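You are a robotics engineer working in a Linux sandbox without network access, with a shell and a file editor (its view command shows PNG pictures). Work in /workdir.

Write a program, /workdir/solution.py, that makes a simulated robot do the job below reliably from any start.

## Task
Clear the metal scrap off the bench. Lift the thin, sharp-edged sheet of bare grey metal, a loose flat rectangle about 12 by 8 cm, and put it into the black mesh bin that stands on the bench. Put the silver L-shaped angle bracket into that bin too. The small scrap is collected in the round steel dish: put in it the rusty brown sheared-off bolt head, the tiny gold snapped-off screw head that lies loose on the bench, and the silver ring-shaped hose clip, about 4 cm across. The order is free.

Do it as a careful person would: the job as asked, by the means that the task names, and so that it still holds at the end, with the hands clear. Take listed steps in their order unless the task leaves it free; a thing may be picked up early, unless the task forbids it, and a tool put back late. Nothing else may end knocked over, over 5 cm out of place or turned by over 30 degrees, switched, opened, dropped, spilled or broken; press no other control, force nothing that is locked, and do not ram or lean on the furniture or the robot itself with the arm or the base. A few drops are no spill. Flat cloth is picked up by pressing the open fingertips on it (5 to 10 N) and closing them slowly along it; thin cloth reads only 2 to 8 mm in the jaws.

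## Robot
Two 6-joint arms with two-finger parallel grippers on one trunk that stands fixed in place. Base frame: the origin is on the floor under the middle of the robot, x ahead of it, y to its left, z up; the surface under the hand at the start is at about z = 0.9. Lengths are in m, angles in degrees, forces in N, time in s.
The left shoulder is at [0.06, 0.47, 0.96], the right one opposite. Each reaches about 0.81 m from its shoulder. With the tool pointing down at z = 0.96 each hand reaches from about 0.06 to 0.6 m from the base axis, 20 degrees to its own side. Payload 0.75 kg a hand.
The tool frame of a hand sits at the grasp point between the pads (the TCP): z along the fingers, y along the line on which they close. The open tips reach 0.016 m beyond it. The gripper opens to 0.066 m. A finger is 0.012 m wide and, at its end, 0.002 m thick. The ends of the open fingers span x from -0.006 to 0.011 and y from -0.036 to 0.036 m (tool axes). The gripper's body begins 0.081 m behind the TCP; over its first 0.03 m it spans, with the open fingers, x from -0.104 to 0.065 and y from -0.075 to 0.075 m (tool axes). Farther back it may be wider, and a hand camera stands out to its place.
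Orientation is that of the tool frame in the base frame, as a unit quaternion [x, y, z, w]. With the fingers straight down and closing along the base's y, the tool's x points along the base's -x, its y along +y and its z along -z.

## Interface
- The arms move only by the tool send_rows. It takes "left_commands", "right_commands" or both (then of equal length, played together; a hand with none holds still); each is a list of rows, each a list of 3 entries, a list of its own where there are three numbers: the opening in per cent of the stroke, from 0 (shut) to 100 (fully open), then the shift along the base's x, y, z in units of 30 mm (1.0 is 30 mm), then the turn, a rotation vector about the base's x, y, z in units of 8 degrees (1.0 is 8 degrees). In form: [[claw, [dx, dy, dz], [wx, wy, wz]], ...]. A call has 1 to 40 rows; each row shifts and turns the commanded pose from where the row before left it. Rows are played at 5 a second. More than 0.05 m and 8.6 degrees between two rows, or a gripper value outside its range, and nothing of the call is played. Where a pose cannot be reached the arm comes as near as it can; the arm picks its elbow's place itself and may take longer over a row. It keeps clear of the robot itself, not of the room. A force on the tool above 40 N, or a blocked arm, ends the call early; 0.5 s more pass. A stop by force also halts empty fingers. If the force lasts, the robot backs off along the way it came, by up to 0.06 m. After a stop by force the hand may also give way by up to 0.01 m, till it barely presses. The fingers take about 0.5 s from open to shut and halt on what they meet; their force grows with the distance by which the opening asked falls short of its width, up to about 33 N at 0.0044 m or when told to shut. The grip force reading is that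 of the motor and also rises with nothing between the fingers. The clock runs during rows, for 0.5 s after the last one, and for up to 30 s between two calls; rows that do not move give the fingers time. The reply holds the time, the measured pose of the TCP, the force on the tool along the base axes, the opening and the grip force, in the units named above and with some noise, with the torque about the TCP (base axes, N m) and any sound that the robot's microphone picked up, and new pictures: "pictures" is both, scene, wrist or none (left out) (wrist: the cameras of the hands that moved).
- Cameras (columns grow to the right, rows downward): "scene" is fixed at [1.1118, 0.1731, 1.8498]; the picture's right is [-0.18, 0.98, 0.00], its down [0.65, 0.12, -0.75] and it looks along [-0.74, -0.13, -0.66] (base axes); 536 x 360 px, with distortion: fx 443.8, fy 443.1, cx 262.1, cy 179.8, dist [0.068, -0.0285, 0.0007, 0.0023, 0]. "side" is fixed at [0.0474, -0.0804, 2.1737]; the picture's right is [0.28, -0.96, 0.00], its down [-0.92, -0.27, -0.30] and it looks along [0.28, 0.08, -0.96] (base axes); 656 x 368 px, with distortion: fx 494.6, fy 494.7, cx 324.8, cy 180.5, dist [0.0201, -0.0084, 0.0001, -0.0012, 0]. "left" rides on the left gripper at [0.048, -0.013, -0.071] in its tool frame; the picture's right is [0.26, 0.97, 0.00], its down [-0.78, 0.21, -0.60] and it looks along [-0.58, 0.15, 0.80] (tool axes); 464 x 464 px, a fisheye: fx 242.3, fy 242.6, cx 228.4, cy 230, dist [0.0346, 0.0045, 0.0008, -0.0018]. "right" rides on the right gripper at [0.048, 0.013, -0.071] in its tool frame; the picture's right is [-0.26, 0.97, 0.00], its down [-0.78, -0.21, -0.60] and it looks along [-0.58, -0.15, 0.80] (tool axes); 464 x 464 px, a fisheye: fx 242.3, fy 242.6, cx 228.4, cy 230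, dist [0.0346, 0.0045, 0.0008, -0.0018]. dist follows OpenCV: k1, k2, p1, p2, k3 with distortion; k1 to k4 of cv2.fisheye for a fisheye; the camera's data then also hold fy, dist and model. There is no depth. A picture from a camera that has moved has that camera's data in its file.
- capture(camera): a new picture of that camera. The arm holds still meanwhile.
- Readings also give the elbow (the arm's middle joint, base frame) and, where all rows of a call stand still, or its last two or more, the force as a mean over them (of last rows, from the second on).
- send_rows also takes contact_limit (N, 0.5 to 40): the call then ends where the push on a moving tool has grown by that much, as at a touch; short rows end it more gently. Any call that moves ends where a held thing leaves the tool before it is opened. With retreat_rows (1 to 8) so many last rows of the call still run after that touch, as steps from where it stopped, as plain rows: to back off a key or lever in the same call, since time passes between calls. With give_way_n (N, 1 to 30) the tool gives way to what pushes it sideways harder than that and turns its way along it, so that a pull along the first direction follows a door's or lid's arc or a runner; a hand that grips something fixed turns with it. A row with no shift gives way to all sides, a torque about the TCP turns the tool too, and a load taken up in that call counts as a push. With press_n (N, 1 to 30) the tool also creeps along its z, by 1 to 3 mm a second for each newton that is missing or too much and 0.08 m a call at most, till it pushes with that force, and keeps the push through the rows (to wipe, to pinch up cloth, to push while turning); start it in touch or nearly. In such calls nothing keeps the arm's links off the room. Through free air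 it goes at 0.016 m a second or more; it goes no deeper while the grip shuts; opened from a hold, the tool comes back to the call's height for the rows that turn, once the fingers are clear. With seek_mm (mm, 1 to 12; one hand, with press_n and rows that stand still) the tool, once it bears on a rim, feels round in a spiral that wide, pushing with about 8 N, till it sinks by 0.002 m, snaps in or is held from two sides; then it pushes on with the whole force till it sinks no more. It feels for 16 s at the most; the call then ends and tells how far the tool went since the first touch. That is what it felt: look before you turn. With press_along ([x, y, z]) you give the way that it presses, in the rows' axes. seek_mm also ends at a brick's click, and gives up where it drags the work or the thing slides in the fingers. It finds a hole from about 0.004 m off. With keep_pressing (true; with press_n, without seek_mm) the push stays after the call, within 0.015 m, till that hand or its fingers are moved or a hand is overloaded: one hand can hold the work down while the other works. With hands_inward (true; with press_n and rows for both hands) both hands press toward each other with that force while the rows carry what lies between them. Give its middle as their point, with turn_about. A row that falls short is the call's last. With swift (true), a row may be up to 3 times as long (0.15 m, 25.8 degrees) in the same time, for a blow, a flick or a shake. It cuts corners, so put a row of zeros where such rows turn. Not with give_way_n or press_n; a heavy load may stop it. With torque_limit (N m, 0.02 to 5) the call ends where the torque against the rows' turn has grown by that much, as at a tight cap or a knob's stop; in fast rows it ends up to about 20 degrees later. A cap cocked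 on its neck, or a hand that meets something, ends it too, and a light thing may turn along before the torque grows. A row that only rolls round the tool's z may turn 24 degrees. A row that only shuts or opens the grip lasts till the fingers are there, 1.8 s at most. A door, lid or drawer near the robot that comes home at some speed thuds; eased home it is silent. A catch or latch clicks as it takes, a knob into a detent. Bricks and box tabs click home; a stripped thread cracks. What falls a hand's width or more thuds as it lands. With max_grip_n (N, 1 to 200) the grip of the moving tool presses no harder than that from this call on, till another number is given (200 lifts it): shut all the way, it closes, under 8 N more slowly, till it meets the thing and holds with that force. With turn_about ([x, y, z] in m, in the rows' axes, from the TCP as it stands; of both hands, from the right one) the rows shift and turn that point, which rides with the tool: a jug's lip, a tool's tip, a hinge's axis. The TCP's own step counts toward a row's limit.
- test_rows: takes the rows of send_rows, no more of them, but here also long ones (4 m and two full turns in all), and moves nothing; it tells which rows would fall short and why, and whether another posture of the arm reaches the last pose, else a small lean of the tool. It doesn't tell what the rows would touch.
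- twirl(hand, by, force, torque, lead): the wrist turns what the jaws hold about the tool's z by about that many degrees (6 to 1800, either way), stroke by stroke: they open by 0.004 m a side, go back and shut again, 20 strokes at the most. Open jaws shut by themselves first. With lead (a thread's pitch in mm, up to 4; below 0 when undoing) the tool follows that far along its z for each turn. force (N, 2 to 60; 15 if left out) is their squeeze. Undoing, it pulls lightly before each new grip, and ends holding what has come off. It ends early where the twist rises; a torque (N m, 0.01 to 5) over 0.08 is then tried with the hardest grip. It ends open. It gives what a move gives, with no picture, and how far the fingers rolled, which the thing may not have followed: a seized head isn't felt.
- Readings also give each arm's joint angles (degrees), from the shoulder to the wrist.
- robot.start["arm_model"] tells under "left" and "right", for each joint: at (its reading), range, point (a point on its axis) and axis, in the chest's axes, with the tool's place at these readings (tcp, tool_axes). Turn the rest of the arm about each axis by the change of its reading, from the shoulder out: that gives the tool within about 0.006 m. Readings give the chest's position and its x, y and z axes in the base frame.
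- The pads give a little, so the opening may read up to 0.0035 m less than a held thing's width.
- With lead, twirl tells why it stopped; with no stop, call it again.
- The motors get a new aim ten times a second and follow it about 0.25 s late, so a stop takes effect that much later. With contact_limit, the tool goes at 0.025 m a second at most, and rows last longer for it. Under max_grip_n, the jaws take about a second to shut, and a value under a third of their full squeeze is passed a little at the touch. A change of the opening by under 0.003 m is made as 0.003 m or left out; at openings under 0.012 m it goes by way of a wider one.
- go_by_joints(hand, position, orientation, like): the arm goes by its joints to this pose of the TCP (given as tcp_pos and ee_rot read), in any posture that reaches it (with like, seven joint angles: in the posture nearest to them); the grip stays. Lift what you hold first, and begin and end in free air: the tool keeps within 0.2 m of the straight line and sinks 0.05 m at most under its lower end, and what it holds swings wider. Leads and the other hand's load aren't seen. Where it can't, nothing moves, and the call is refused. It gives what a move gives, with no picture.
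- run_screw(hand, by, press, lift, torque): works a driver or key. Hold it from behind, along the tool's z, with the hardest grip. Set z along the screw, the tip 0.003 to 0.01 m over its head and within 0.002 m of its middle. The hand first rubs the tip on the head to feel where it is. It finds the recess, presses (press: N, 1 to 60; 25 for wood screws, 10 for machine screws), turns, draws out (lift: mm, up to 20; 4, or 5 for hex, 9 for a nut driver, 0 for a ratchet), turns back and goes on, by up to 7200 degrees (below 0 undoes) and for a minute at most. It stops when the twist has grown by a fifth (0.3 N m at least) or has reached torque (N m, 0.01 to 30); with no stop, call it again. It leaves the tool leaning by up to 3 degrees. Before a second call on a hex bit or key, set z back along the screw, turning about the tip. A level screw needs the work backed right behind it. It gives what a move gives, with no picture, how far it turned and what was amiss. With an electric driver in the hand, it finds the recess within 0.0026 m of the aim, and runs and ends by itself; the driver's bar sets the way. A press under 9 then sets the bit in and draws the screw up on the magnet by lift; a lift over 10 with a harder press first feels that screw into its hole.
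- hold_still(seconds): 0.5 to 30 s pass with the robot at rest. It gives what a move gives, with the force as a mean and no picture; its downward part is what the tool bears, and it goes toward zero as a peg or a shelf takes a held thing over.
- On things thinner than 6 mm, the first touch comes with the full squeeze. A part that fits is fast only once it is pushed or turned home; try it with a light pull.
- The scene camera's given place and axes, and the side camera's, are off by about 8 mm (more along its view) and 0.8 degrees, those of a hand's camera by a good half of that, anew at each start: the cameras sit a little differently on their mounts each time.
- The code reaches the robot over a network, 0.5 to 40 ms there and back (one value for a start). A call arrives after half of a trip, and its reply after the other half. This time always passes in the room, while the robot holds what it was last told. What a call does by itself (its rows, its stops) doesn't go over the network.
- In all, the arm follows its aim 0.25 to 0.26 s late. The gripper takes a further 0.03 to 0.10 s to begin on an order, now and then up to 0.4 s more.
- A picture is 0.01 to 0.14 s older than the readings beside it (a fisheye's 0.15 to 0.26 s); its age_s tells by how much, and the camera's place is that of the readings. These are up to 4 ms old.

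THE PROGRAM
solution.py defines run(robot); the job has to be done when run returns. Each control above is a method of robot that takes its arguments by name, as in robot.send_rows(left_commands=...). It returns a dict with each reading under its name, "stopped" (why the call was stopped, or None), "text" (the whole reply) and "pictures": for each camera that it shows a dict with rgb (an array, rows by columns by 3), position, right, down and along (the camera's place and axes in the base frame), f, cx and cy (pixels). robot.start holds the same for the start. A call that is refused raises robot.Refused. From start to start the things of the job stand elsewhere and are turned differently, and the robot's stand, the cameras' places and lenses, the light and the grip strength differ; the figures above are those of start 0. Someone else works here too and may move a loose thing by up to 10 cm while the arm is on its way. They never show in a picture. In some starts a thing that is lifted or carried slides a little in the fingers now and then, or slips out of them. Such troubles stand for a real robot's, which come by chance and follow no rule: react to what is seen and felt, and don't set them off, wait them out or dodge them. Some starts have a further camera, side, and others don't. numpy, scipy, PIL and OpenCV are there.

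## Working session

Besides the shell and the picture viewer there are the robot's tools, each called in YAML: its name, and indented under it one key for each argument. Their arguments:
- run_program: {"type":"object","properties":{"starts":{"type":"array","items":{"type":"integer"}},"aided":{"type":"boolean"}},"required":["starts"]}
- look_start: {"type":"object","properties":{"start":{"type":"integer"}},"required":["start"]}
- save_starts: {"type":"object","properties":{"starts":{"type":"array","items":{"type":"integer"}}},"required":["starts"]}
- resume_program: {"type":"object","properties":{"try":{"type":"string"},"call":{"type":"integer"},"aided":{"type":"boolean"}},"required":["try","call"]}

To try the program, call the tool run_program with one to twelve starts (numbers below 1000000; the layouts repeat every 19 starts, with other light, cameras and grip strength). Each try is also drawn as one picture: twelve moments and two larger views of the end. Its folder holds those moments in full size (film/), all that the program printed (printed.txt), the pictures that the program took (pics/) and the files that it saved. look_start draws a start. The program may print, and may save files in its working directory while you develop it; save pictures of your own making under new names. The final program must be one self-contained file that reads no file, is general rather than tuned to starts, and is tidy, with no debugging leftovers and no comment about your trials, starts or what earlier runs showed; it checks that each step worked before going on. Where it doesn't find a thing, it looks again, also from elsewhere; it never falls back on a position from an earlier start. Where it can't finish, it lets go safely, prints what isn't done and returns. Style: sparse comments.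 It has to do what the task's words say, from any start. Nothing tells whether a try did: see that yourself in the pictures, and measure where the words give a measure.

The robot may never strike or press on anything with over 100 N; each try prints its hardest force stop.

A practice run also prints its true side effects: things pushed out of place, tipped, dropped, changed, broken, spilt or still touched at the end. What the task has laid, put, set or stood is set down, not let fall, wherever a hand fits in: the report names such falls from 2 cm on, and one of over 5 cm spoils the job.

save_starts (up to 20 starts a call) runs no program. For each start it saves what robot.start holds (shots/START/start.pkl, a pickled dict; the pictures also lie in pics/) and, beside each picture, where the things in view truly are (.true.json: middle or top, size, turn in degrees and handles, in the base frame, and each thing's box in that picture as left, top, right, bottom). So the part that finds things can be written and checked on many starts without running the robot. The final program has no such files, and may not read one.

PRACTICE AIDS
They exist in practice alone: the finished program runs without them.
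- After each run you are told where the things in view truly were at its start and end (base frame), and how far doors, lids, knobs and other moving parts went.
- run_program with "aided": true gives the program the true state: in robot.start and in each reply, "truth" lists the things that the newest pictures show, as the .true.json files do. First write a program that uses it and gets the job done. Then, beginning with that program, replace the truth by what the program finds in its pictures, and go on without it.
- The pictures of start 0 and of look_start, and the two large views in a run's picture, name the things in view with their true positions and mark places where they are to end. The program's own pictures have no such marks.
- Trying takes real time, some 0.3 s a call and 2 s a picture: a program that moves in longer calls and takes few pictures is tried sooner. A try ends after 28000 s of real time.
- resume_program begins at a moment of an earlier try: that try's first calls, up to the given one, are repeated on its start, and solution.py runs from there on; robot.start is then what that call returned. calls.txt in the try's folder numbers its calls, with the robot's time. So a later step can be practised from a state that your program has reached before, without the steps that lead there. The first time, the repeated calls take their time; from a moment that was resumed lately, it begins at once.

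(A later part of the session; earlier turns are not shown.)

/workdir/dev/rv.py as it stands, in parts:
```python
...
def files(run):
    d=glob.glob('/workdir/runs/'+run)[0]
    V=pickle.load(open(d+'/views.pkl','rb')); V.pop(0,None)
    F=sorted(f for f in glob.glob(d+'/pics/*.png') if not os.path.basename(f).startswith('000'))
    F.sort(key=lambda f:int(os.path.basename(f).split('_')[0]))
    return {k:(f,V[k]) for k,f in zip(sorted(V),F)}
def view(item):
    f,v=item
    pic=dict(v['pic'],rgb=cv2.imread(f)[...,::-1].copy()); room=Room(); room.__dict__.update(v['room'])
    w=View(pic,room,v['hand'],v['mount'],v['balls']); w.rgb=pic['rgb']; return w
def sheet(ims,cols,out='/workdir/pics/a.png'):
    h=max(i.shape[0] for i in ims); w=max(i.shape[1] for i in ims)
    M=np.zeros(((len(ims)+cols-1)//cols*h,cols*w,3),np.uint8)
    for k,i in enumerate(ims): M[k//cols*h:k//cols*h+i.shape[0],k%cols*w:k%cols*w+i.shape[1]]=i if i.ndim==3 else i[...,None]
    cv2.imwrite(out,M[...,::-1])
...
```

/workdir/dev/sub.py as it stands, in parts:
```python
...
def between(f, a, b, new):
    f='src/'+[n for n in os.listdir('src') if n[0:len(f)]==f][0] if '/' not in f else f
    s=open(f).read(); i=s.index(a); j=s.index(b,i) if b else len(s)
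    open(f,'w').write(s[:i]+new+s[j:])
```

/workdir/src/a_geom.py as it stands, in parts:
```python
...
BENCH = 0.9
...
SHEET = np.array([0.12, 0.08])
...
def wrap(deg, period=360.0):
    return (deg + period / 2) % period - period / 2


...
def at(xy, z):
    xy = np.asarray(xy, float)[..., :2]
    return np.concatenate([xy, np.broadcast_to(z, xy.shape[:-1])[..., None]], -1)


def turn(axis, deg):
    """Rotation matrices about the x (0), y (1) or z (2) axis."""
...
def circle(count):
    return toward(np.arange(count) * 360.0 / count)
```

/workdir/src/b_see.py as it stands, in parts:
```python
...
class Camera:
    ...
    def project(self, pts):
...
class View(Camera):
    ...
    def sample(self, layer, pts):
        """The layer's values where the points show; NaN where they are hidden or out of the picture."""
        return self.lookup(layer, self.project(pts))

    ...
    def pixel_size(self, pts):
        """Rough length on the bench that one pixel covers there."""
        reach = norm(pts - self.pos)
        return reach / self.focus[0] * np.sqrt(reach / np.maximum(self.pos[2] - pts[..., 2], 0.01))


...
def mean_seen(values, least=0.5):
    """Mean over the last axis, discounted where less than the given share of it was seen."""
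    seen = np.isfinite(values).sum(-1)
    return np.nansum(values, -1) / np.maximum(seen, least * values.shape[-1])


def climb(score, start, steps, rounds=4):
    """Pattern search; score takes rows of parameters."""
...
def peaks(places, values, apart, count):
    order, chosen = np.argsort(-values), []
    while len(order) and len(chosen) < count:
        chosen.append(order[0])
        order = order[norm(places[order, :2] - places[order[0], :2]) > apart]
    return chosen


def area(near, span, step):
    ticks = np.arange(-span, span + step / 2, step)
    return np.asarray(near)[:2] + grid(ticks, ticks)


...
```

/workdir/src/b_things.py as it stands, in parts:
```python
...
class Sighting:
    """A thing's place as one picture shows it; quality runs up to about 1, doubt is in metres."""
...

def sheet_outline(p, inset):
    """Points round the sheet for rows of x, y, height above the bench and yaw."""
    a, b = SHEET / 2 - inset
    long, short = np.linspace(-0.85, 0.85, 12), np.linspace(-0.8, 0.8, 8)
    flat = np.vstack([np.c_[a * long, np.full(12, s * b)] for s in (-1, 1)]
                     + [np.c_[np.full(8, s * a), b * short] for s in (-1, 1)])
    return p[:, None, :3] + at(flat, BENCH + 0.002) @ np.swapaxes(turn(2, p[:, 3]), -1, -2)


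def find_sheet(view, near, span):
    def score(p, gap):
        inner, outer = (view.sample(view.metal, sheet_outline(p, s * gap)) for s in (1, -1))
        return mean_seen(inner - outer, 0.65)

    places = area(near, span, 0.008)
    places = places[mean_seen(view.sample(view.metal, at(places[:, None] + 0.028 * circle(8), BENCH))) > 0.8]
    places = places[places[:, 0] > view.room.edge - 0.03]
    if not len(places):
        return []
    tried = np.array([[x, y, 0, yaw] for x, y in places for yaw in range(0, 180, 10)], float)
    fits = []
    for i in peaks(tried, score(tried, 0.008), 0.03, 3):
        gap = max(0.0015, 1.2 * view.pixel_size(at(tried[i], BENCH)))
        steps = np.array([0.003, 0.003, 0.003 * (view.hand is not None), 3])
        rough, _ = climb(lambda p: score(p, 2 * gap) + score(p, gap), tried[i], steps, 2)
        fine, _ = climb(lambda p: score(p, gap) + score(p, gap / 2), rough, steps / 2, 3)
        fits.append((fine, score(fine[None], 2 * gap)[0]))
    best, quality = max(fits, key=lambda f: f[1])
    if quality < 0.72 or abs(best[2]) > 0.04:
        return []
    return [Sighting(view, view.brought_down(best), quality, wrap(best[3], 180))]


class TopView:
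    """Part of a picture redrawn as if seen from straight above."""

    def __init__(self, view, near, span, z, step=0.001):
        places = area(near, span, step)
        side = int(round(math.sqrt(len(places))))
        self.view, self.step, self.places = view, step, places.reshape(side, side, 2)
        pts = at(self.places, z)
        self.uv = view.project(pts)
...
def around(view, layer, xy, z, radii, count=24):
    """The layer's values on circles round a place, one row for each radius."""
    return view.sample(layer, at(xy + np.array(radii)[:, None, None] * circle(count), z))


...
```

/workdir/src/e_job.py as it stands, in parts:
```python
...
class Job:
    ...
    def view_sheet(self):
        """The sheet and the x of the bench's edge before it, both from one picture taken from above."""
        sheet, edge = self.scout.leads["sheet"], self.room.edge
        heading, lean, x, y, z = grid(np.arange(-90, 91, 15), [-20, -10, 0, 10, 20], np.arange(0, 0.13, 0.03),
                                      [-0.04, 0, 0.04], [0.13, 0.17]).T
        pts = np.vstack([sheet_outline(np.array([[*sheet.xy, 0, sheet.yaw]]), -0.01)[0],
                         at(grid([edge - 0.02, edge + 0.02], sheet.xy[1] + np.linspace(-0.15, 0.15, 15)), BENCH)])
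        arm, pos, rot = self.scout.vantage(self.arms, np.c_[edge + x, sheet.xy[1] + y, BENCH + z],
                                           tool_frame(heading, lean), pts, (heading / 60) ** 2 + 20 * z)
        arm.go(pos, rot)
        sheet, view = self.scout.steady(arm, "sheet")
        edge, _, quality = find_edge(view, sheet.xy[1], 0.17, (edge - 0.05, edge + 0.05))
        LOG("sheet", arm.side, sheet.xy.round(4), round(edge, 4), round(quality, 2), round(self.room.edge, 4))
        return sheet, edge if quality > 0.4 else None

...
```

View /workdir/pics/a.png

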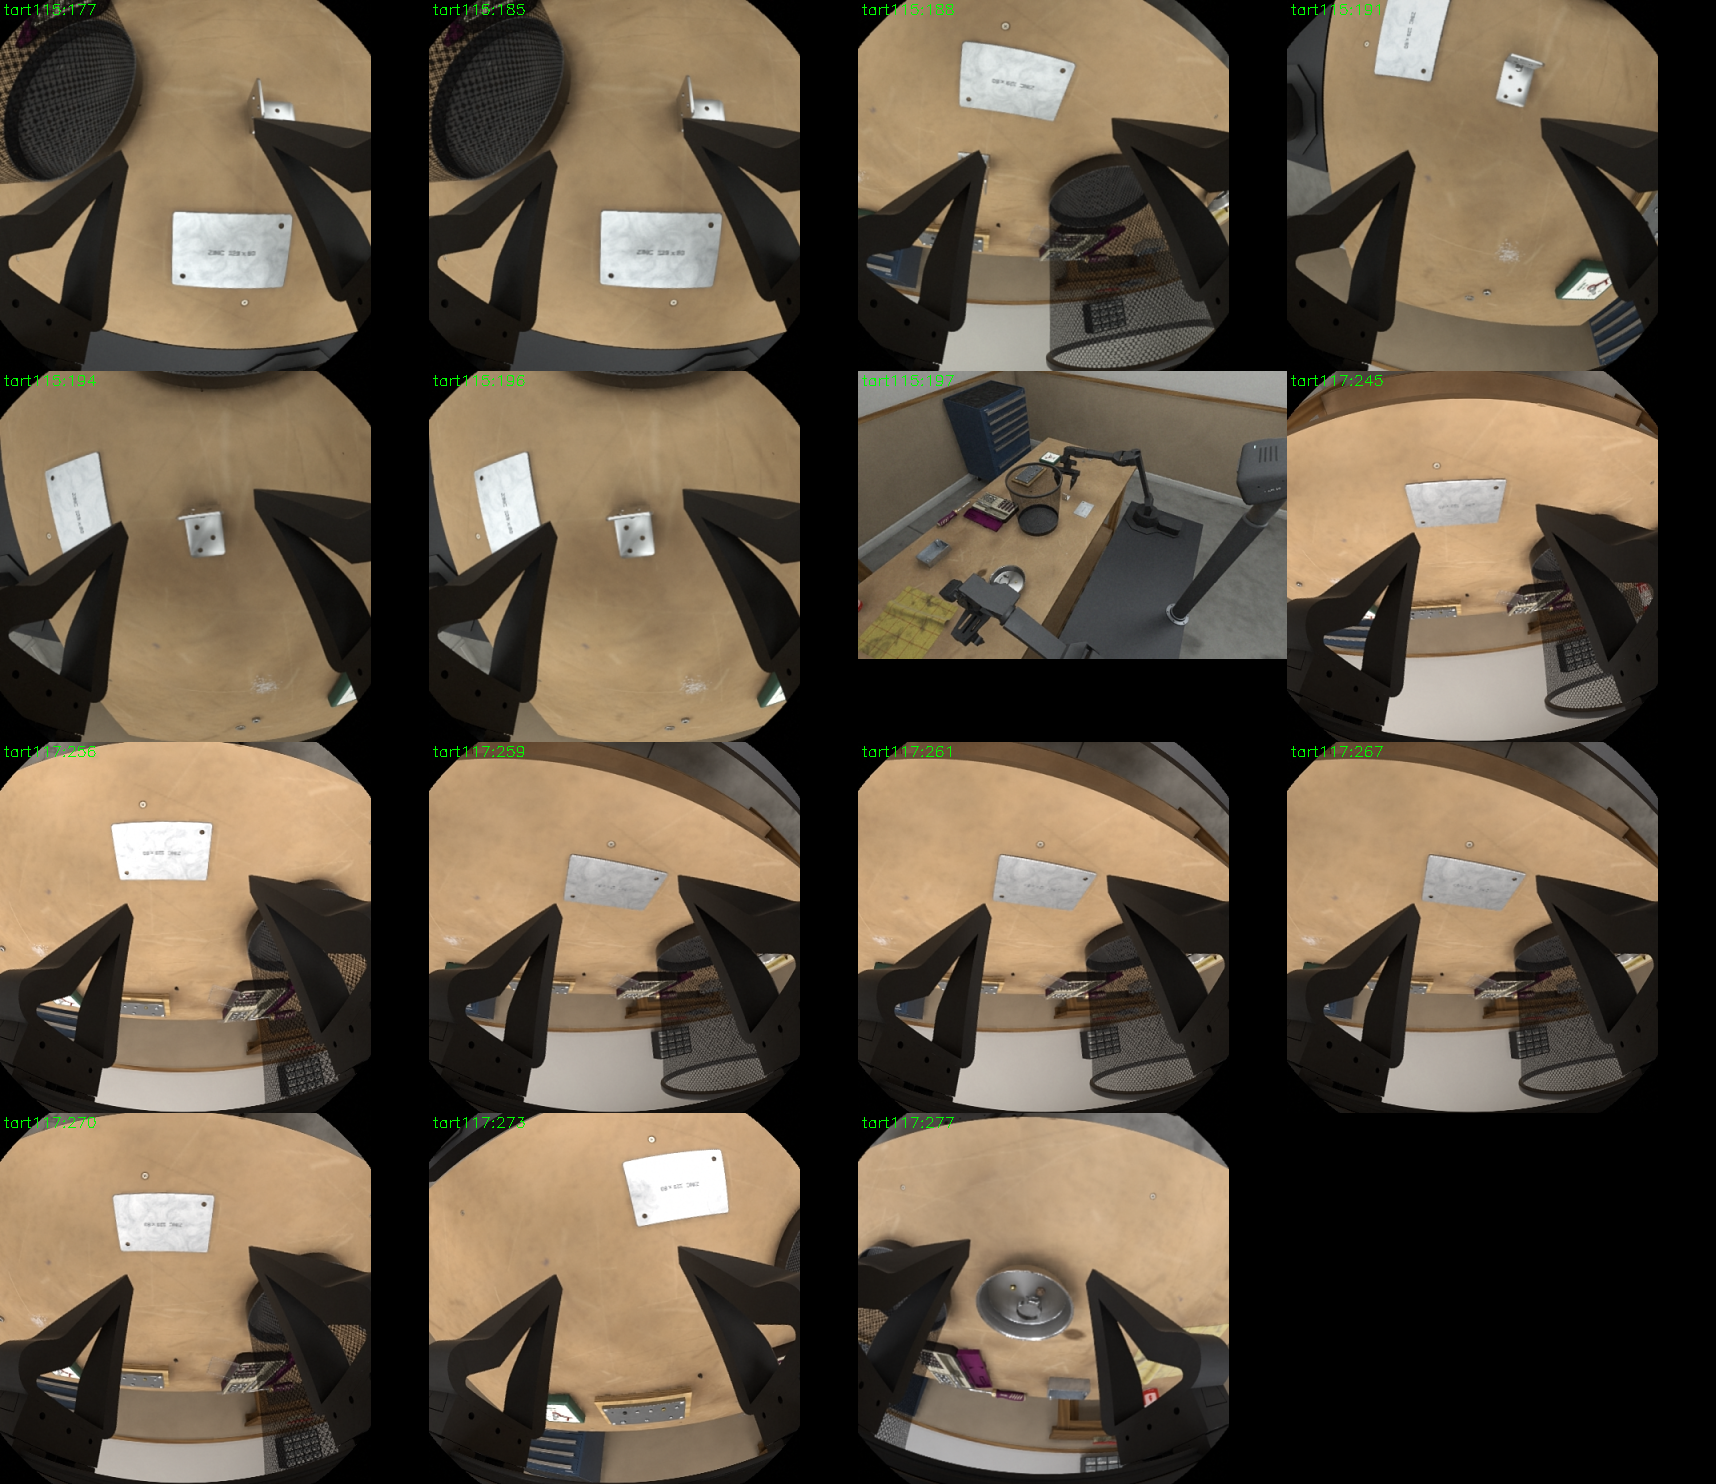

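```bash
cd /workdir/dev && cat > t16.py <<'EOF'
from rv import *
ims=[]
F=files('017_start117')
for k in (245,259,297,256):
    v=view(F[k])
    xy=np.array([0.367,-0.133])
    for nm in('tint','light','metal'):
        print('  ',nm,np.nanmedian(around(v,getattr(v,nm),xy,0.903,(0.01,0.02,0.03,0.08)),1))
    print([ (s.xy,s.quality) for s in find_sheet(v,xy,0.15)])
    im=v.rgb.copy()
    for u in v.project(sheet_outline(np.array([[*xy,0,90]]),0)[0]): cv2.circle(im,(int(u[0]),int(u[1])),1,(255,0,0),-1)
    ims+=[im[:300],(v.metal*255).astype(np.uint8)[:300]]
sheet(ims,4)
EOF
python t16.py
```

```text
   tint [0.982 0.988 0.984 0.002]
   light [0.115 0.133 0.145 0.007]
   metal [1. 1. 1. 0.]
[(array([ 0.369, -0.131]), np.float64(0.8240907669067383))]
   tint [ 0.988  0.987  0.983 -0.004]
   light [0.075 0.084 0.094 0.005]
   metal [1. 1. 1. 0.]
[(array([ 0.367, -0.134]), np.float64(0.8121394157409668))]
   tint [ 0.983  0.983  0.983 -0.007]
   light [0.073 0.079 0.093 0.009]
   metal [1. 1. 1. 0.]
[(array([ 0.367, -0.133]), np.float64(0.88001708984375))]
   tint [1.014 1.017 1.014 0.003]
   light [0.407 0.405 0.406 0.005]
   metal [1. 1. 1. 0.]
[(array([ 0.371, -0.124]), np.float64(1.0))]
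```

View /workdir/pics/a.png

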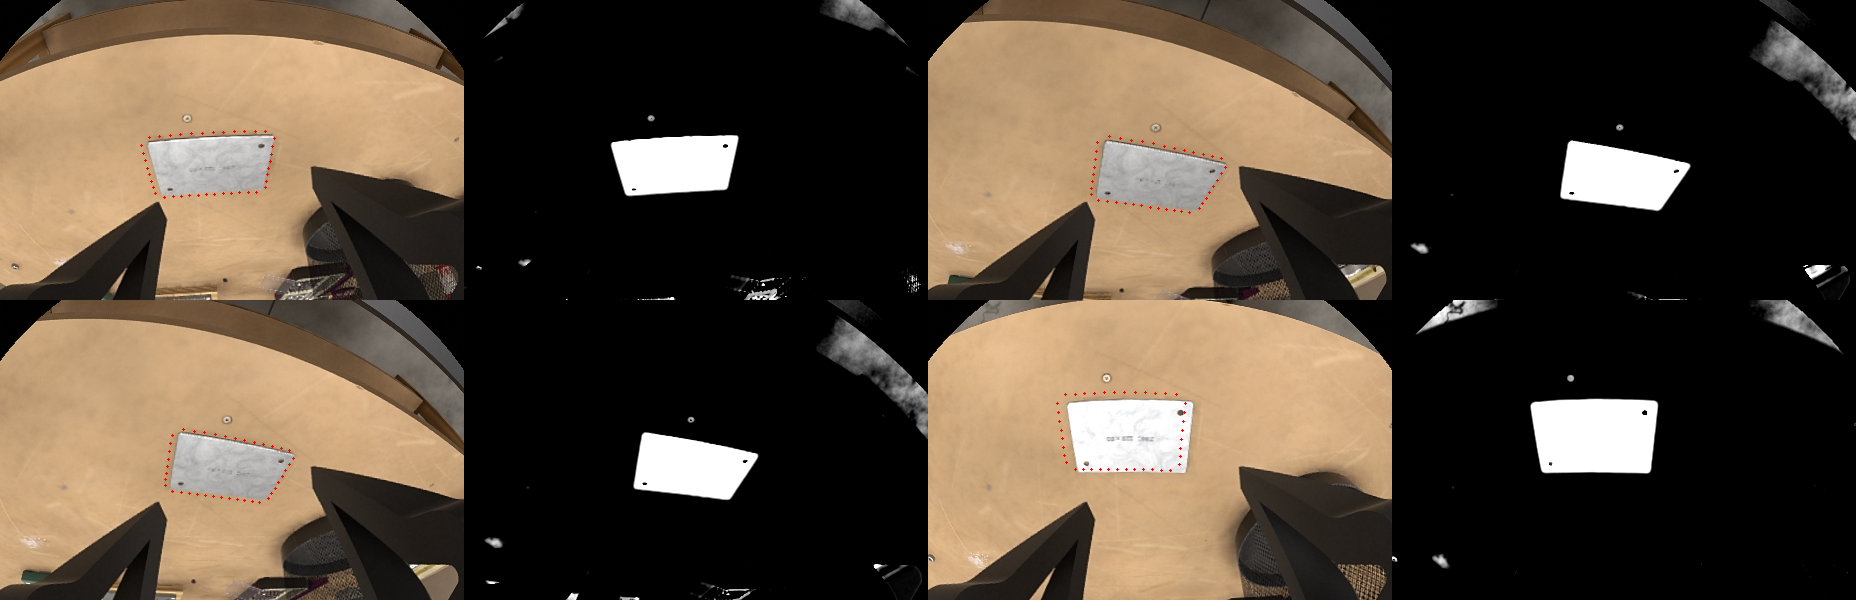

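```bash
cd /workdir && python - <<'EOF'
import sys; sys.path.insert(0,'/workdir/dev'); from sub import *
between('b_t','def sheet_outline','class TopView','''def sheet_outline(p, inset):
    """Points round the sheet for rows of x, y, scale and yaw."""
    long, short = np.linspace(-0.85, 0.85, 12), np.linspace(-0.8, 0.8, 8)
    unit = np.vstack([np.c_[long, np.full(12, s)] for s in (-1, 1)] + [np.c_[np.full(8, s), short] for s in (-1, 1)])
    flat = unit * (p[:, 2, None, None] * SHEET / 2 - inset)
    return at(p[:, None, :2], 0.0) + at(flat, BENCH + 0.002) @ np.swapaxes(turn(2, p[:, 3]), -1, -2)


def find_sheet(view, near, span):
    def score(p, gap):
        inner, outer = (view.sample(view.metal, sheet_outline(p, s * gap)) for s in (1, -1))
        return mean_seen(inner - outer, 0.65)

    places = area(near, span, 0.008)
    places = places[mean_seen(view.sample(view.metal, at(places[:, None] + 0.028 * circle(8), BENCH))) > 0.8]
    places = places[places[:, 0] > view.room.edge - 0.03]
    if not len(places):
        return []
    tried = np.array([[x, y, 1, yaw] for x, y in places for yaw in range(0, 180, 10)], float)
    fits = []
    for i in peaks(tried, score(tried, 0.008), 0.03, 3):
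        gap = max(0.0015, 1.2 * view.pixel_size(at(tried[i], BENCH)))
        steps = np.array([0.003, 0.003, 0.04 * (view.hand is not None), 3])
        rough, _ = climb(lambda p: score(p, 4 * gap) + score(p, 2 * gap) + score(p, gap), tried[i], steps, 2)
        fine, _ = climb(lambda p: score(p, 2 * gap) + score(p, gap) + score(p, gap / 2), rough, steps / 2, 3)
        fits.append((fine, score(fine[None], max(2 * gap, 0.004))[0]))
    best, quality = max(fits, key=lambda f: f[1])
    if quality < 0.72 or abs(best[2] - 1) > 0.2:
        return []
    sheet = Sighting(view, best, quality, wrap(best[3], 180))
    sheet.info = [best[2]]
    return [sheet]


''')
sub('e','sheet_outline(np.array([[*sheet.xy, 0, sheet.yaw]])','sheet_outline(np.array([[*sheet.xy, 1, sheet.yaw]])')
EOF
cd dev && cat > t18.py <<'EOF'
from rv import *
import warnings,re; warnings.simplefilter('ignore')
for run in sorted(os.path.basename(d) for d in glob.glob('/workdir/runs/017*')):
    F=files(run); out=[]
    for l in open('/workdir/runs/'+run+'/log.txt'):
        if ' steady sheet' in l:
            k=int(l.split()[0]); v=view(F[k]); r=find_sheet(v,v.hand[0],0.22)
            if k<460: print(run[-3:],l.strip()[:70],'|',[(s.xy,round(s.quality,2),round(s.info[0],3)) for s in r])
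EOF
python t18.py | sed 's/np.float64//g; s/array//g' | awk 'NR%2==1'; python t9.py 2>&1 | tail -8
```

```text
114 240 steady sheet [ 0.375 , -0.4256], 0.99, 88, None | [(([ 0.375, -0.425]), (1.0), (0.975))]
114 245 steady sheet [ 0.379 , -0.4211], 1.0, 88, None | [(([ 0.379, -0.421]), (1.0), (0.99))]
114 274 steady sheet [ 0.3073, -0.1791], 1.0, 88, None | [(([ 0.307, -0.179]), (1.0), (0.995))]
114 279 steady sheet [ 0.3067, -0.1751], 1.0, 88, None | [(([ 0.307, -0.175]), (1.0), (0.995))]
114 305 steady sheet [ 0.2637, -0.1796], 1.0, 88, None | [(([ 0.264, -0.18 ]), (1.0), (0.995))]
115 225 steady sheet [ 0.3757, -0.309 ], 0.99, -90, None | [(([ 0.376, -0.309]), (1.0), (1.0))]
115 230 steady sheet [ 0.3805, -0.3127], 1.0, -89, None | [(([ 0.38 , -0.313]), (1.0), (0.995))]
115 257 steady sheet [ 0.2949, -0.1828], 1.0, -88, None | [(([ 0.295, -0.183]), (1.0), (0.985))]
115 262 steady sheet [ 0.301 , -0.1827], 1.0, -88, None | [(([ 0.301, -0.183]), (1.0), (0.995))]
115 288 steady sheet [ 0.2555, -0.1828], 1.0, -88, None | [(([ 0.256, -0.183]), (1.0), (0.99))]
117 245 steady sheet None | [(([ 0.368, -0.131]), (0.99), (0.935))]
117 249 steady sheet None | [(([ 0.368, -0.131]), (1.0), (0.935))]
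117 253 steady sheet None | [(([ 0.368, -0.131]), (0.99), (0.935))]
117 261 steady sheet None | [(([ 0.368, -0.132]), (0.99), (0.925))]
117 265 steady sheet None | [(([ 0.367, -0.132]), (0.99), (0.925))]
117 297 steady sheet [ 0.3664, -0.1335], 0.86, -90, None | [(([ 0.366, -0.132]), (1.0), (0.93))]
117 302 steady sheet [ 0.3754, -0.125 ], 0.92, -90, None | [(([ 0.376, -0.125]), (0.99), (0.975))]
117 327 steady sheet [ 0.3012, -0.0728], 1.0, -88, None | [(([ 0.301, -0.072]), (1.0), (0.97))]
117 332 steady sheet [ 0.3013, -0.0698], 1.0, -88, None | [(([ 0.302, -0.07 ]), (1.0), (1.005))]
117 357 steady sheet [ 0.257 , -0.0668], 0.99, -89, None | [(([ 0.257, -0.066]), (0.98), (1.02))]
122 234 steady sheet [ 0.3644, -0.313 ], 0.98, 86, None | [(([ 0.364, -0.313]), (1.0), (0.95))]
122 239 steady sheet [ 0.3771, -0.3161], 1.0, 87, None | [(([ 0.377, -0.316]), (1.0), (0.995))]
122 267 steady sheet [ 0.2948, -0.1816], 1.0, 88, None | [(([ 0.295, -0.182]), (1.0), (0.97))]
122 272 steady sheet [ 0.3005, -0.1838], 1.0, 88, None | [(([ 0.301, -0.184]), (1.0), (0.995))]
122 298 steady sheet [ 0.2576, -0.1792], 1.0, 89, None | [(([ 0.258, -0.179]), (1.0), (1.005))]
123 349 steady sheet [ 0.3805, -0.413 ], 0.82, 88, None | [(([ 0.38 , -0.411]), (0.99), (1.0))]
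123 354 steady sheet [ 0.38  , -0.4113], 1.0, -90, None | [(([ 0.38 , -0.411]), (1.0), (1.005))]
123 383 steady sheet [ 0.2999, -0.1797], 1.0, 89, None | [(([ 0.3 , -0.18]), (1.0), (0.995))]
123 388 steady sheet [ 0.3008, -0.1774], 1.0, -90, None | [(([ 0.301, -0.177]), (1.0), (1.01))]
123 413 steady sheet [ 0.2584, -0.1794], 1.0, -90, None | [(([ 0.258, -0.179]), (1.0), (1.02))]
124 211 steady sheet [ 0.3764, -0.1151], 0.97, -86, None | [(([ 0.377, -0.115]), (1.0), (0.99))]
124 216 steady sheet [ 0.3799, -0.1189], 1.0, -87, None | [(([ 0.38 , -0.119]), (1.0), (0.995))]
124 242 steady sheet [ 0.2983, -0.0826], 1.0, -87, None | [(([ 0.298, -0.083]), (1.0), (0.995))]
124 247 steady sheet [ 0.2984, -0.0836], 1.0, -87, None | [(([ 0.299, -0.083]), (1.0), (1.0))]
124 273 steady sheet [ 0.2574, -0.0851], 1.0, -88, None | [(([ 0.258, -0.085]), (1.0), (0.995))]
127 335 steady sheet [ 0.428 , -0.3656], 0.99, -90, None | [(([ 0.428, -0.366]), (1.0), (0.995))]
127 340 steady sheet [ 0.4274, -0.3656], 1.0, -89, None | [(([ 0.427, -0.365]), (1.0), (0.995))]
127 368 steady sheet [ 0.3488, -0.18  ], 1.0, -89, None | [(([ 0.349, -0.18 ]), (1.0), (0.985))]
127 373 steady sheet [ 0.349 , -0.1777], 1.0, -89, None | [(([ 0.349, -0.178]), (1.0), (0.995))]
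127 400 steady sheet [ 0.3089, -0.1799], 1.0, -90, None | [(([ 0.309, -0.18 ]), (1.0), (0.99))]
131 393 steady sheet [ 0.4151, -0.1656], 0.99, 83, None | [(([ 0.415, -0.166]), (1.0), (0.965))]
131 398 steady sheet [ 0.427 , -0.1623], 1.0, 84, None | [(([ 0.427, -0.162]), (1.0), (1.01))]
131 423 steady sheet [ 0.3467, -0.0735], 1.0, 85, None | [(([ 0.347, -0.073]), (1.0), (0.99))]
131 428 steady sheet [ 0.349 , -0.0737], 1.0, 86, None | [(([ 0.349, -0.074]), (1.0), (1.01))]
131 453 steady sheet [ 0.3046, -0.0698], 1.0, 86, None | [(([ 0.305, -0.07 ]), (1.0), (0.995))]
11  | scene edge +1 q0.91 bin 18 q0.75 dish 18 q0.90 sheet 23 q1.00 0.8s | side edge -2 q0.97 bin 4 q0.74 dish 5 q0.85 sheet 1 q1.00 0.8s
12  | scene edge +27 q0.97 bin 23 q0.73 dish 22 q0.94 sheet 28 q0.91 1.1s | side edge -8 q1.00 bin 14 q0.74 dish 14 q0.90 sheet 16 q1.00 0.5s
13  | scene edge -3 q1.00 bin 13 q0.83 dish 12 q0.73 sheet 11 q0.99 0.8s | side edge -1 q1.00 bin 7 q0.77 dish 6 q0.91 sheet 8 q1.00 0.9s
14  | scene edge +2 q0.94 bin 20 q0.92 dish 16 q0.91 sheet 26 q1.00 0.6s | side edge -7 q1.00 bin 9 q0.80 dish 5 q0.94 sheet 7 q1.00 0.5s
15  | scene edge +2 q0.95 bin 22 q0.91 dish 21 q0.92 sheet 25 q1.00 1.5s | side edge +1 q1.00 bin 9 q0.77 dish 6 q0.89 sheet 9 q1.00 1.1s
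16  | scene edge -16 q1.00 bin 12 q0.78 dish 14 q0.76 sheet 10 q0.73 0.8s | side edge -14 q1.00 bin 14 q0.78 dish 13 q0.90 sheet 15 q1.00 0.7s
17  | scene edge +5 q0.90 bin 25 q0.94 dish 24 q0.94 sheet 29 q0.95 0.9s | side edge -11 q0.99 bin 15 q0.81 dish 14 q0.97 sheet 14 q1.00 0.8s
18  | scene edge +15 q1.00 bin 16 q0.83 dish 19 q0.79 sheet 17 q1.00 0.7s | side edge +1 q0.98 bin 12 q0.75 dish 12 q0.77 sheet 14 q1.00 1.1s
```

```bash
cd /workdir && awk '$1>=453 && $1<=525' runs/017_start131/log.txt | cut -c1-150 | head -70; echo ----; for s in 114 115 117 122 123 124 127; do grep -B3 "gentle" runs/017_start$s/log.txt | tail -4 | cut -c1-100; done; echo; awk '$1>=20 && $1<=46' runs/017_start123/log.txt | cut -c1-220
```

```text
453 steady sheet [ 0.3046, -0.0698], 1.0, 86, None
455 steady sheet [ 0.3046, -0.0698], 1.0, 86, None
455 sheet right [ 0.3046 -0.0698] 0.2903 0.65 0.2931
464 feel 54.2 [  2.5 228.9   0.5] [0.  0.6 0.4]
465 feel 43.2 [  3.5 239.9   1.1] [ 0.   1.1 -0.4]
466 feel 32.2 [  4.5 250.9   1.1] [0.  2.  0.3]
467 feel 23.1 [  3.5 260.    0.9] [0.  0.9 2.1]
468 feel 18.6 [  2.5 264.5   1.6] [0.  0.3 2.7]
469 feel 16.5 [  3.4 266.6   0.6] [ 0.  -0.5  4.2]
470 feel 12.7 [  2.6 270.4   1. ] [ 0.  -0.7  4.3]
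471 feel 9.2 [  2.1 273.9   0.7] [ 0.  -1.2  4.4]
472 feel 6.7 [  2.6 276.4   1.4] [ 0.  -1.5  4. ]
473 feel 4.2 [  3.1 278.9   2.3] [0.  0.2 0.9]
474 feel 1.0 [  2.9 282.1   1.5] [ 0.  -0.   0.8]
475 feel -2.7 [  2.2 285.8   1.5] [ 0.   0.5 -0.9]
476 feel -5.1 [  2.8 288.2   1.5] [ 0.   0.5 -1.3]
477 feel -8.6 [  2.3 291.7   1.3] [ 0.   0.7 -1.1]
478 feel -11.0 [  2.9 294.1   0.7] [ 0.   0.9 -1.2]
484 feel 54.3 [ -1.9 228.8  -1.4] [ 0.  -0.   0.3]
485 feel 46.5 [  2.3 236.6   0.9] [ 0.   0.1 -0.1]
486 feel 35.7 [  3.5 247.4   1.1] [0.  1.  0.1]
487 feel 26.1 [  3.8 257.    0.4] [0.  0.9 0. ]
488 feel 20.9 [  3.7 262.2   1.1] [0.  0.5 0.1]
489 feel 17.5 [  3.3 265.6   0.9] [ 0.  -0.1 -0.2]
490 feel 13.9 [  2.7 269.2   1.5] [ 0.   0.3 -0.6]
491 feel 10.7 [  2.5 272.4   0.4] [ 0.  -0.2 -0.7]
492 feel 9.1 [  3.9 274.    1.3] [ 0.  -0.  -0.2]
493 feel 5.7 [  3.5 277.4   2.2] [ 0.  -0.1 -0.3]
494 feel 2.7 [  3.5 280.4   1. ] [ 0.  -0.  -0.4]
495 feel 0.1 [  3.9 283.    2.3] [ 0.   0.1 -1.9]
496 feel -2.5 [  4.3 285.6   3.1] [ 0.   0.7 -2.4]
497 feel -5.7 [  4.1 288.8   1.4] [ 0.   0.4 -2.8]
498 feel -8.2 [  4.6 291.3   1.1] [ 0.   0.7 -2.9]
499 feel -11.2 [  4.6 294.3   0.9] [ 0.   0.6 -2.8]
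505 feel 55.6 [ -0.5 227.5  -1. ] [0.  0.1 2.3]
506 feel 45.9 [  1.8 237.2   1.7] [0.  0.3 2.6]
507 feel 34.1 [  2.  249.    1.2] [0.  0.7 2.6]
508 feel 25.4 [  2.4 257.7   0.6] [0.  0.5 1.7]
509 feel 20.9 [  2.6 262.2   0.5] [ 0.  -0.1  1. ]
510 feel 17.8 [  2.5 265.3   0.6] [0.  0.1 0.5]
511 feel 14.7 [  2.4 268.4   1.2] [ 0.  -0.3  0.2]
512 feel 12.0 [  2.7 271.1   1.3] [ 0.  -0.4 -0.1]
513 feel 9.5 [  3.2 273.6   0.8] [ 0.  -0.4 -0.5]
514 feel 6.3 [  3.  276.8   1.8] [ 0.   0.1 -1.3]
515 feel 2.7 [  2.4 280.4   1.4] [ 0.  -0.1 -1.6]
516 feel 0.7 [  3.4 282.4   1. ] [ 0.   0.1 -1.8]
517 feel -2.7 [  3.  285.8   0.7] [ 0.   0.2 -2.5]
518 feel -6.2 [  2.5 289.3   1.4] [ 0.   0.2 -2.5]
519 feel -9.9 [  1.8 293.    1.2] [ 0.   0.3 -2.7]
520 feel -12.9 [  1.8 296.    1.5] [ 0.   0.4 -3.1]
522 PRINT Setback: the lower finger did not find the bench's edge.
----
324 feel -1.1 [  1.4 238.1   2.7] [0.  0.3 0.3]
325 feel -2.7 [  2.8 239.7   6.2] [0.  0.3 0.1]
326 feel -2.9 [  5.6 239.9  12.4] [0.  0.2 0.2]
332 gentle 0.0034 [ 0.2 -1.  -0.3]
304 feel 8.9 [  3.3 230.3   3.2] [0.  0.8 1.5]
305 feel 7.4 [  4.8 231.8   6.1] [0.  0.6 1.1]
306 feel 7.2 [  7.6 232.   12.3] [0.  0.4 1.2]
312 gentle 0.0029 [-0.4 -3.5 -2.2]
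377 feel 1.3 [  2.9 237.    1.6] [ 0.   0.2 -0.9]
378 feel 1.2 [  5.8 237.1   4.3] [ 0.   0.6 -1.1]
379 feel 1.2 [  8.8 237.1   6.3] [ 0.   1.2 -1.2]
385 gentle 0.004 [ 0.8 -6.9  0. ]
315 feel 4.7 [  1.1 235.4   2.6] [0.  0.1 0.3]
316 feel 3.5 [  2.9 236.6   7.6] [ 0.  -0.1  0.2]
317 feel 3.3 [  5.7 236.8  12.5] [ 0.  -0.1  0.2]
323 gentle 0.0026 [ 0.6 -0.6 -0.7]
430 feel 6.2 [  4.7 229.1   7.5] [0.  0.7 1.1]
431 feel 6.0 [  7.5 229.3  12. ] [0.  0.5 1.2]
432 feel 5.7 [ 10.2 229.6  20.5] [0.  0.3 1.1]
438 gentle 0.0028 [ 1.6 -1.5 -1.6]
294 feel -1.2 [  2.3 238.1   2.2] [ 0.   1.  -1.2]
295 feel -1.9 [  4.6 238.8   3.9] [ 0.   1.5 -1.3]
296 feel -1.9 [  7.6 238.8   6.8] [ 0.   1.8 -1.4]
302 gentle 0.0029 [1.5 8.9 0.6]
419 feel -0.5 [  0.6 286.4   1.8] [0.  0.1 0.2]
420 feel -1.7 [  2.4 287.6   7.8] [0. 0. 0.]
421 feel -1.9 [  5.2 287.8  13.9] [ 0.  -0.1  0.1]
427 gentle 0.0028 [ 1.5  3.9 -3.6]

21 aim clip [0.3354 0.0806 0.9383] [0.3362, 0.0813], 0.72, 320
21 feel 22.3 [   1.  -938.3    5.2] [1.6 0.1 0. ]
22 feel 16.7 [   0.5 -932.7    5.4] [0.1 0.6 0. ]
23 feel 13.7 [   0.5 -929.7    5.8] [ 0.5 -0.2  0. ]
24 feel 11.1 [   0.9 -927.1    6.2] [-0.1  0.3  0. ]
25 feel 8.3 [   1.1 -924.3    5.5] [0.1 0.1 0. ]
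26 feel 5.2 [   1.  -921.2    5.6] [-0.2 -0.4  0. ]
27 feel 2.9 [   1.7 -918.9    8.8] [-0.1 -0.7  0. ]
28 feel 2.8 [   4.6 -918.8   15.6] [-0.2 -0.3  0. ]
29 feel 2.9 [   7.7 -918.9   17.5] [-0.2  0.1  0. ]
32 aim clip [0.3372 0.0809 0.919 ] [0.3333, 0.0831], 0.71, 320
32 miss [ 3.4 -0.7 -0. ]
35 aim clip [0.3368 0.0814 0.9189] [0.3341, 0.0828], 0.71, 320
35 miss [ 2.  -0.5 -0. ]
38 aim clip [0.3367 0.0816 0.9189] [0.3337, 0.0828], 0.71, 320
38 miss [ 2.1 -0.9 -0. ]
41 aim clip [0.3362 0.082  0.9189] [0.3337, 0.0829], 0.69, 320
41 miss [ 1.6 -0.8 -0. ]
42 gentle 0.038 [ 5.2 -9.9  6.8]
43 TEXT time_s: 61.9
43 PRINT Setback: the left arm did not get there stopped in row 3 left hand: the held thing left the tool; the commanded pose is now the measured one.
```

```bash
cd /workdir && python dev/rv.py 5 0.7 0 017_start131:456-530 017_start123:28-50
```

```text
(no output)
```

View /workdir/pics/a.png

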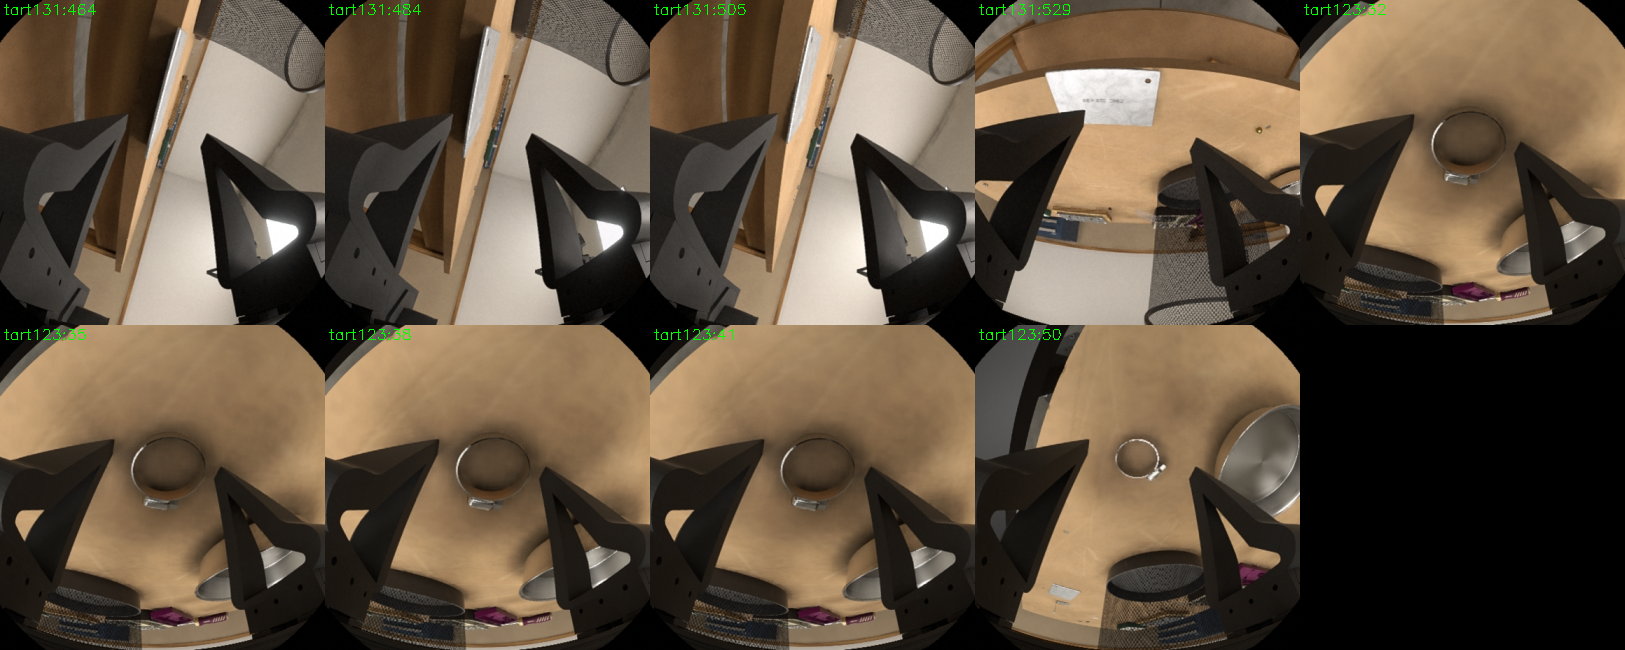

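```bash
cd /workdir && for s in 114 115 117 122 123 124 127 131; do grep -A2 "gentle" runs/017_start$s/log.txt | grep "gentle\|grip\|PRINT" | awk -v s=$s '/gentle/{g=$3; f=$4" "$5" "$6" "$7; n=$1} /grip/{print s, n, $3, g, $4, f} /PRINT/{print s, $0}' ; done | sort -k3,3 | cut -c1-150; awk '$1>=172 && $1<=192' runs/017_start127/log.txt | cut -c1-220; grep -n "max_grip" -r dev/*.py | head
```

```text
131 621 PRINT Setback: the jaws missed the sheet.
114 129 bolt 0.0139 0.0133 [-0.9 -0.7 4.2] 
115 94 bolt 0.0122 0.0115 [-5.4 2.1 6.6] 
117 92 bolt 0.0123 0.0119 [3.4 0.8 9.3] 
122 113 bolt 0.0122 0.0117 [-6. 8.3 4. ]
123 124 bolt 0.0139 0.0135 [ 0.2 -2.8 7.3]
124 90 bolt 0.0124 0.0118 [ 1.5 -5.7 16.8]
127 105 bolt 0.0122 0.0115 [-1. -1.4 6.5] 
131 128 bolt 0.0123 0.0118 [-4.7 1.2 6.7] 
114 221 bracket 0.0019 0.0015 [-1.7 0.3 5.9] 
115 206 bracket 0.0346 0.0338 [-0.4 -0.3 4.1] 
117 191 bracket 0.002 0.0018 [-4.1 -3.1 3.4] 
117 225 bracket 0.0022 0.0022 [-3.2 8.1 -0.2] 
122 215 bracket 0.0018 0.0013 [ 2.2 -0.3 3.5]
123 328 bracket 0.0021 0.0018 [-0.3 0.3 2.7] 
124 192 bracket 0.0019 0.0014 [-2.1 -0.4 3.1] 
127 314 bracket 0.0021 0.0016 [-2.1 -0.2 2.8] 
131 333 bracket 0.0022 0.0018 [-2. -0.1 2.9] 
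131 373 bracket 0.002 0.002 [ 3.3 -9.6 2.2]
114 61 clip 0.0397 0.0391 [-2.7 6.8 5.1] 
115 36 clip 0.0499 0.0458 [1. 0.2 7.7] 
117 41 clip 0.04 0.0394 [ 5.9 -0.4 10.6]
122 60 clip 0.0395 0.039 [-1.9 1.7 9.5] 
123 78 clip 0.0402 0.0398 [-0.4 0.7 5.2] 
124 33 clip 0.041 0.0394 [ 2.9 -0.7 14.5]
127 56 clip 0.0396 0.0391 [ 5.9 -6.4 -0.6]
131 74 clip 0.0408 0.0403 [-7.1 5. 4.2] 
114 182 screw 0.0087 0.0087 [-3.1 0.5 3.6] 
115 147 screw 0.0089 0.0089 [-4.8 2.7 7.1] 
117 146 screw 0.0088 0.0088 [-0.2 -5.7 12.3] 
122 173 screw 0.0086 0.0086 [-1.1 -6.3 7. ]
123 244 screw 0.0089 0.0089 [3.4 5.3 8.6] 
123 289 screw 0.0089 0.0089 [-5. 9.3 0.2] 
124 150 screw 0.0088 0.0088 [-1.1 -2.7 4.2] 
127 187 screw 0.0085 0.0085 [-1.8 4.7 0.2] 
127 228 screw 0.009 0.009 [-3.2 -1.8 4. ]
127 277 screw 0.009 0.009 [ 1.3 -3.3 7.2]
114 332 sheet 0.0034 0.0034 [ 0.2 -1. -0.3]
115 312 sheet 0.0029 0.0029 [-0.4 -3.5 -2.2] 
117 385 sheet 0.004 0.0033 [ 0.8 -6.9 0.
122 323 sheet 0.0026 0.0026 [ 0.6 -0.6 -0.7]
123 438 sheet 0.0028 0.0026 [ 1.6 -1.5 -1.6]
124 302 sheet 0.0029 0.0028 [1.5 8.9 0.6] 
127 427 sheet 0.0028 0.0028 [ 1.5 3.9 -3.6]
131 620 sheet 0.0 0.0 [ 0.4 19. 2.6]
172 aim screw [ 0.4086 -0.1095  0.9318] [ 0.4152, -0.1136], 0.51, 0
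172 feel 15.0 [ -25.2 -931.8    2.3] [ 1.8 -0.4  0. ]
173 feel 15.0 [ -22.2 -931.8    2.1] [1.4 0.5 0. ]
174 feel 12.0 [ -22.2 -928.8    2.4] [1.7 0.1 0. ]
175 feel 11.7 [ -19.5 -928.5    2.8] [-0.4 -0.5  0. ]
176 feel 9.3 [ -18.9 -926.1    2.9] [-0.6 -0.6  0. ]
177 feel 6.7 [ -18.5 -923.5    3.4] [-0.7 -0.5  0. ]
178 feel 3.6 [ -18.6 -920.4    3. ] [-0.6 -1.2  0. ]
179 feel -2.0 [ -21.2 -914.8    2.8] [-0.3 -1.7  0. ]
180 feel -1.1 [ -17.3 -915.7    2.2] [-0.6 -1.3  0. ]
181 feel -1.3 [ -14.5 -915.5    2.6] [ 0.4 -0.4  0. ]
182 feel -1.1 [ -11.3 -915.7    4.7] [0.1 0.5 0. ]
183 feel -3.0 [ -10.2 -913.8    6.6] [0.2 1.2 0. ]
186 aim screw [ 0.4101 -0.1103  0.9142] [ 0.4169, -0.1123], 0.69, 0
186 miss [ 0.4 -2.5  0.4]
187 gentle 0.0085 [-1.8  4.7  0.2]
188 grip screw 0.0085 [-1.2  3.3  0.2]
189 TEXT time_s: 265.1
189 PRINT Setback: the left arm did not get there stopped in row 7 left hand: the held thing left the tool; the commanded pose is now the measured one.
```

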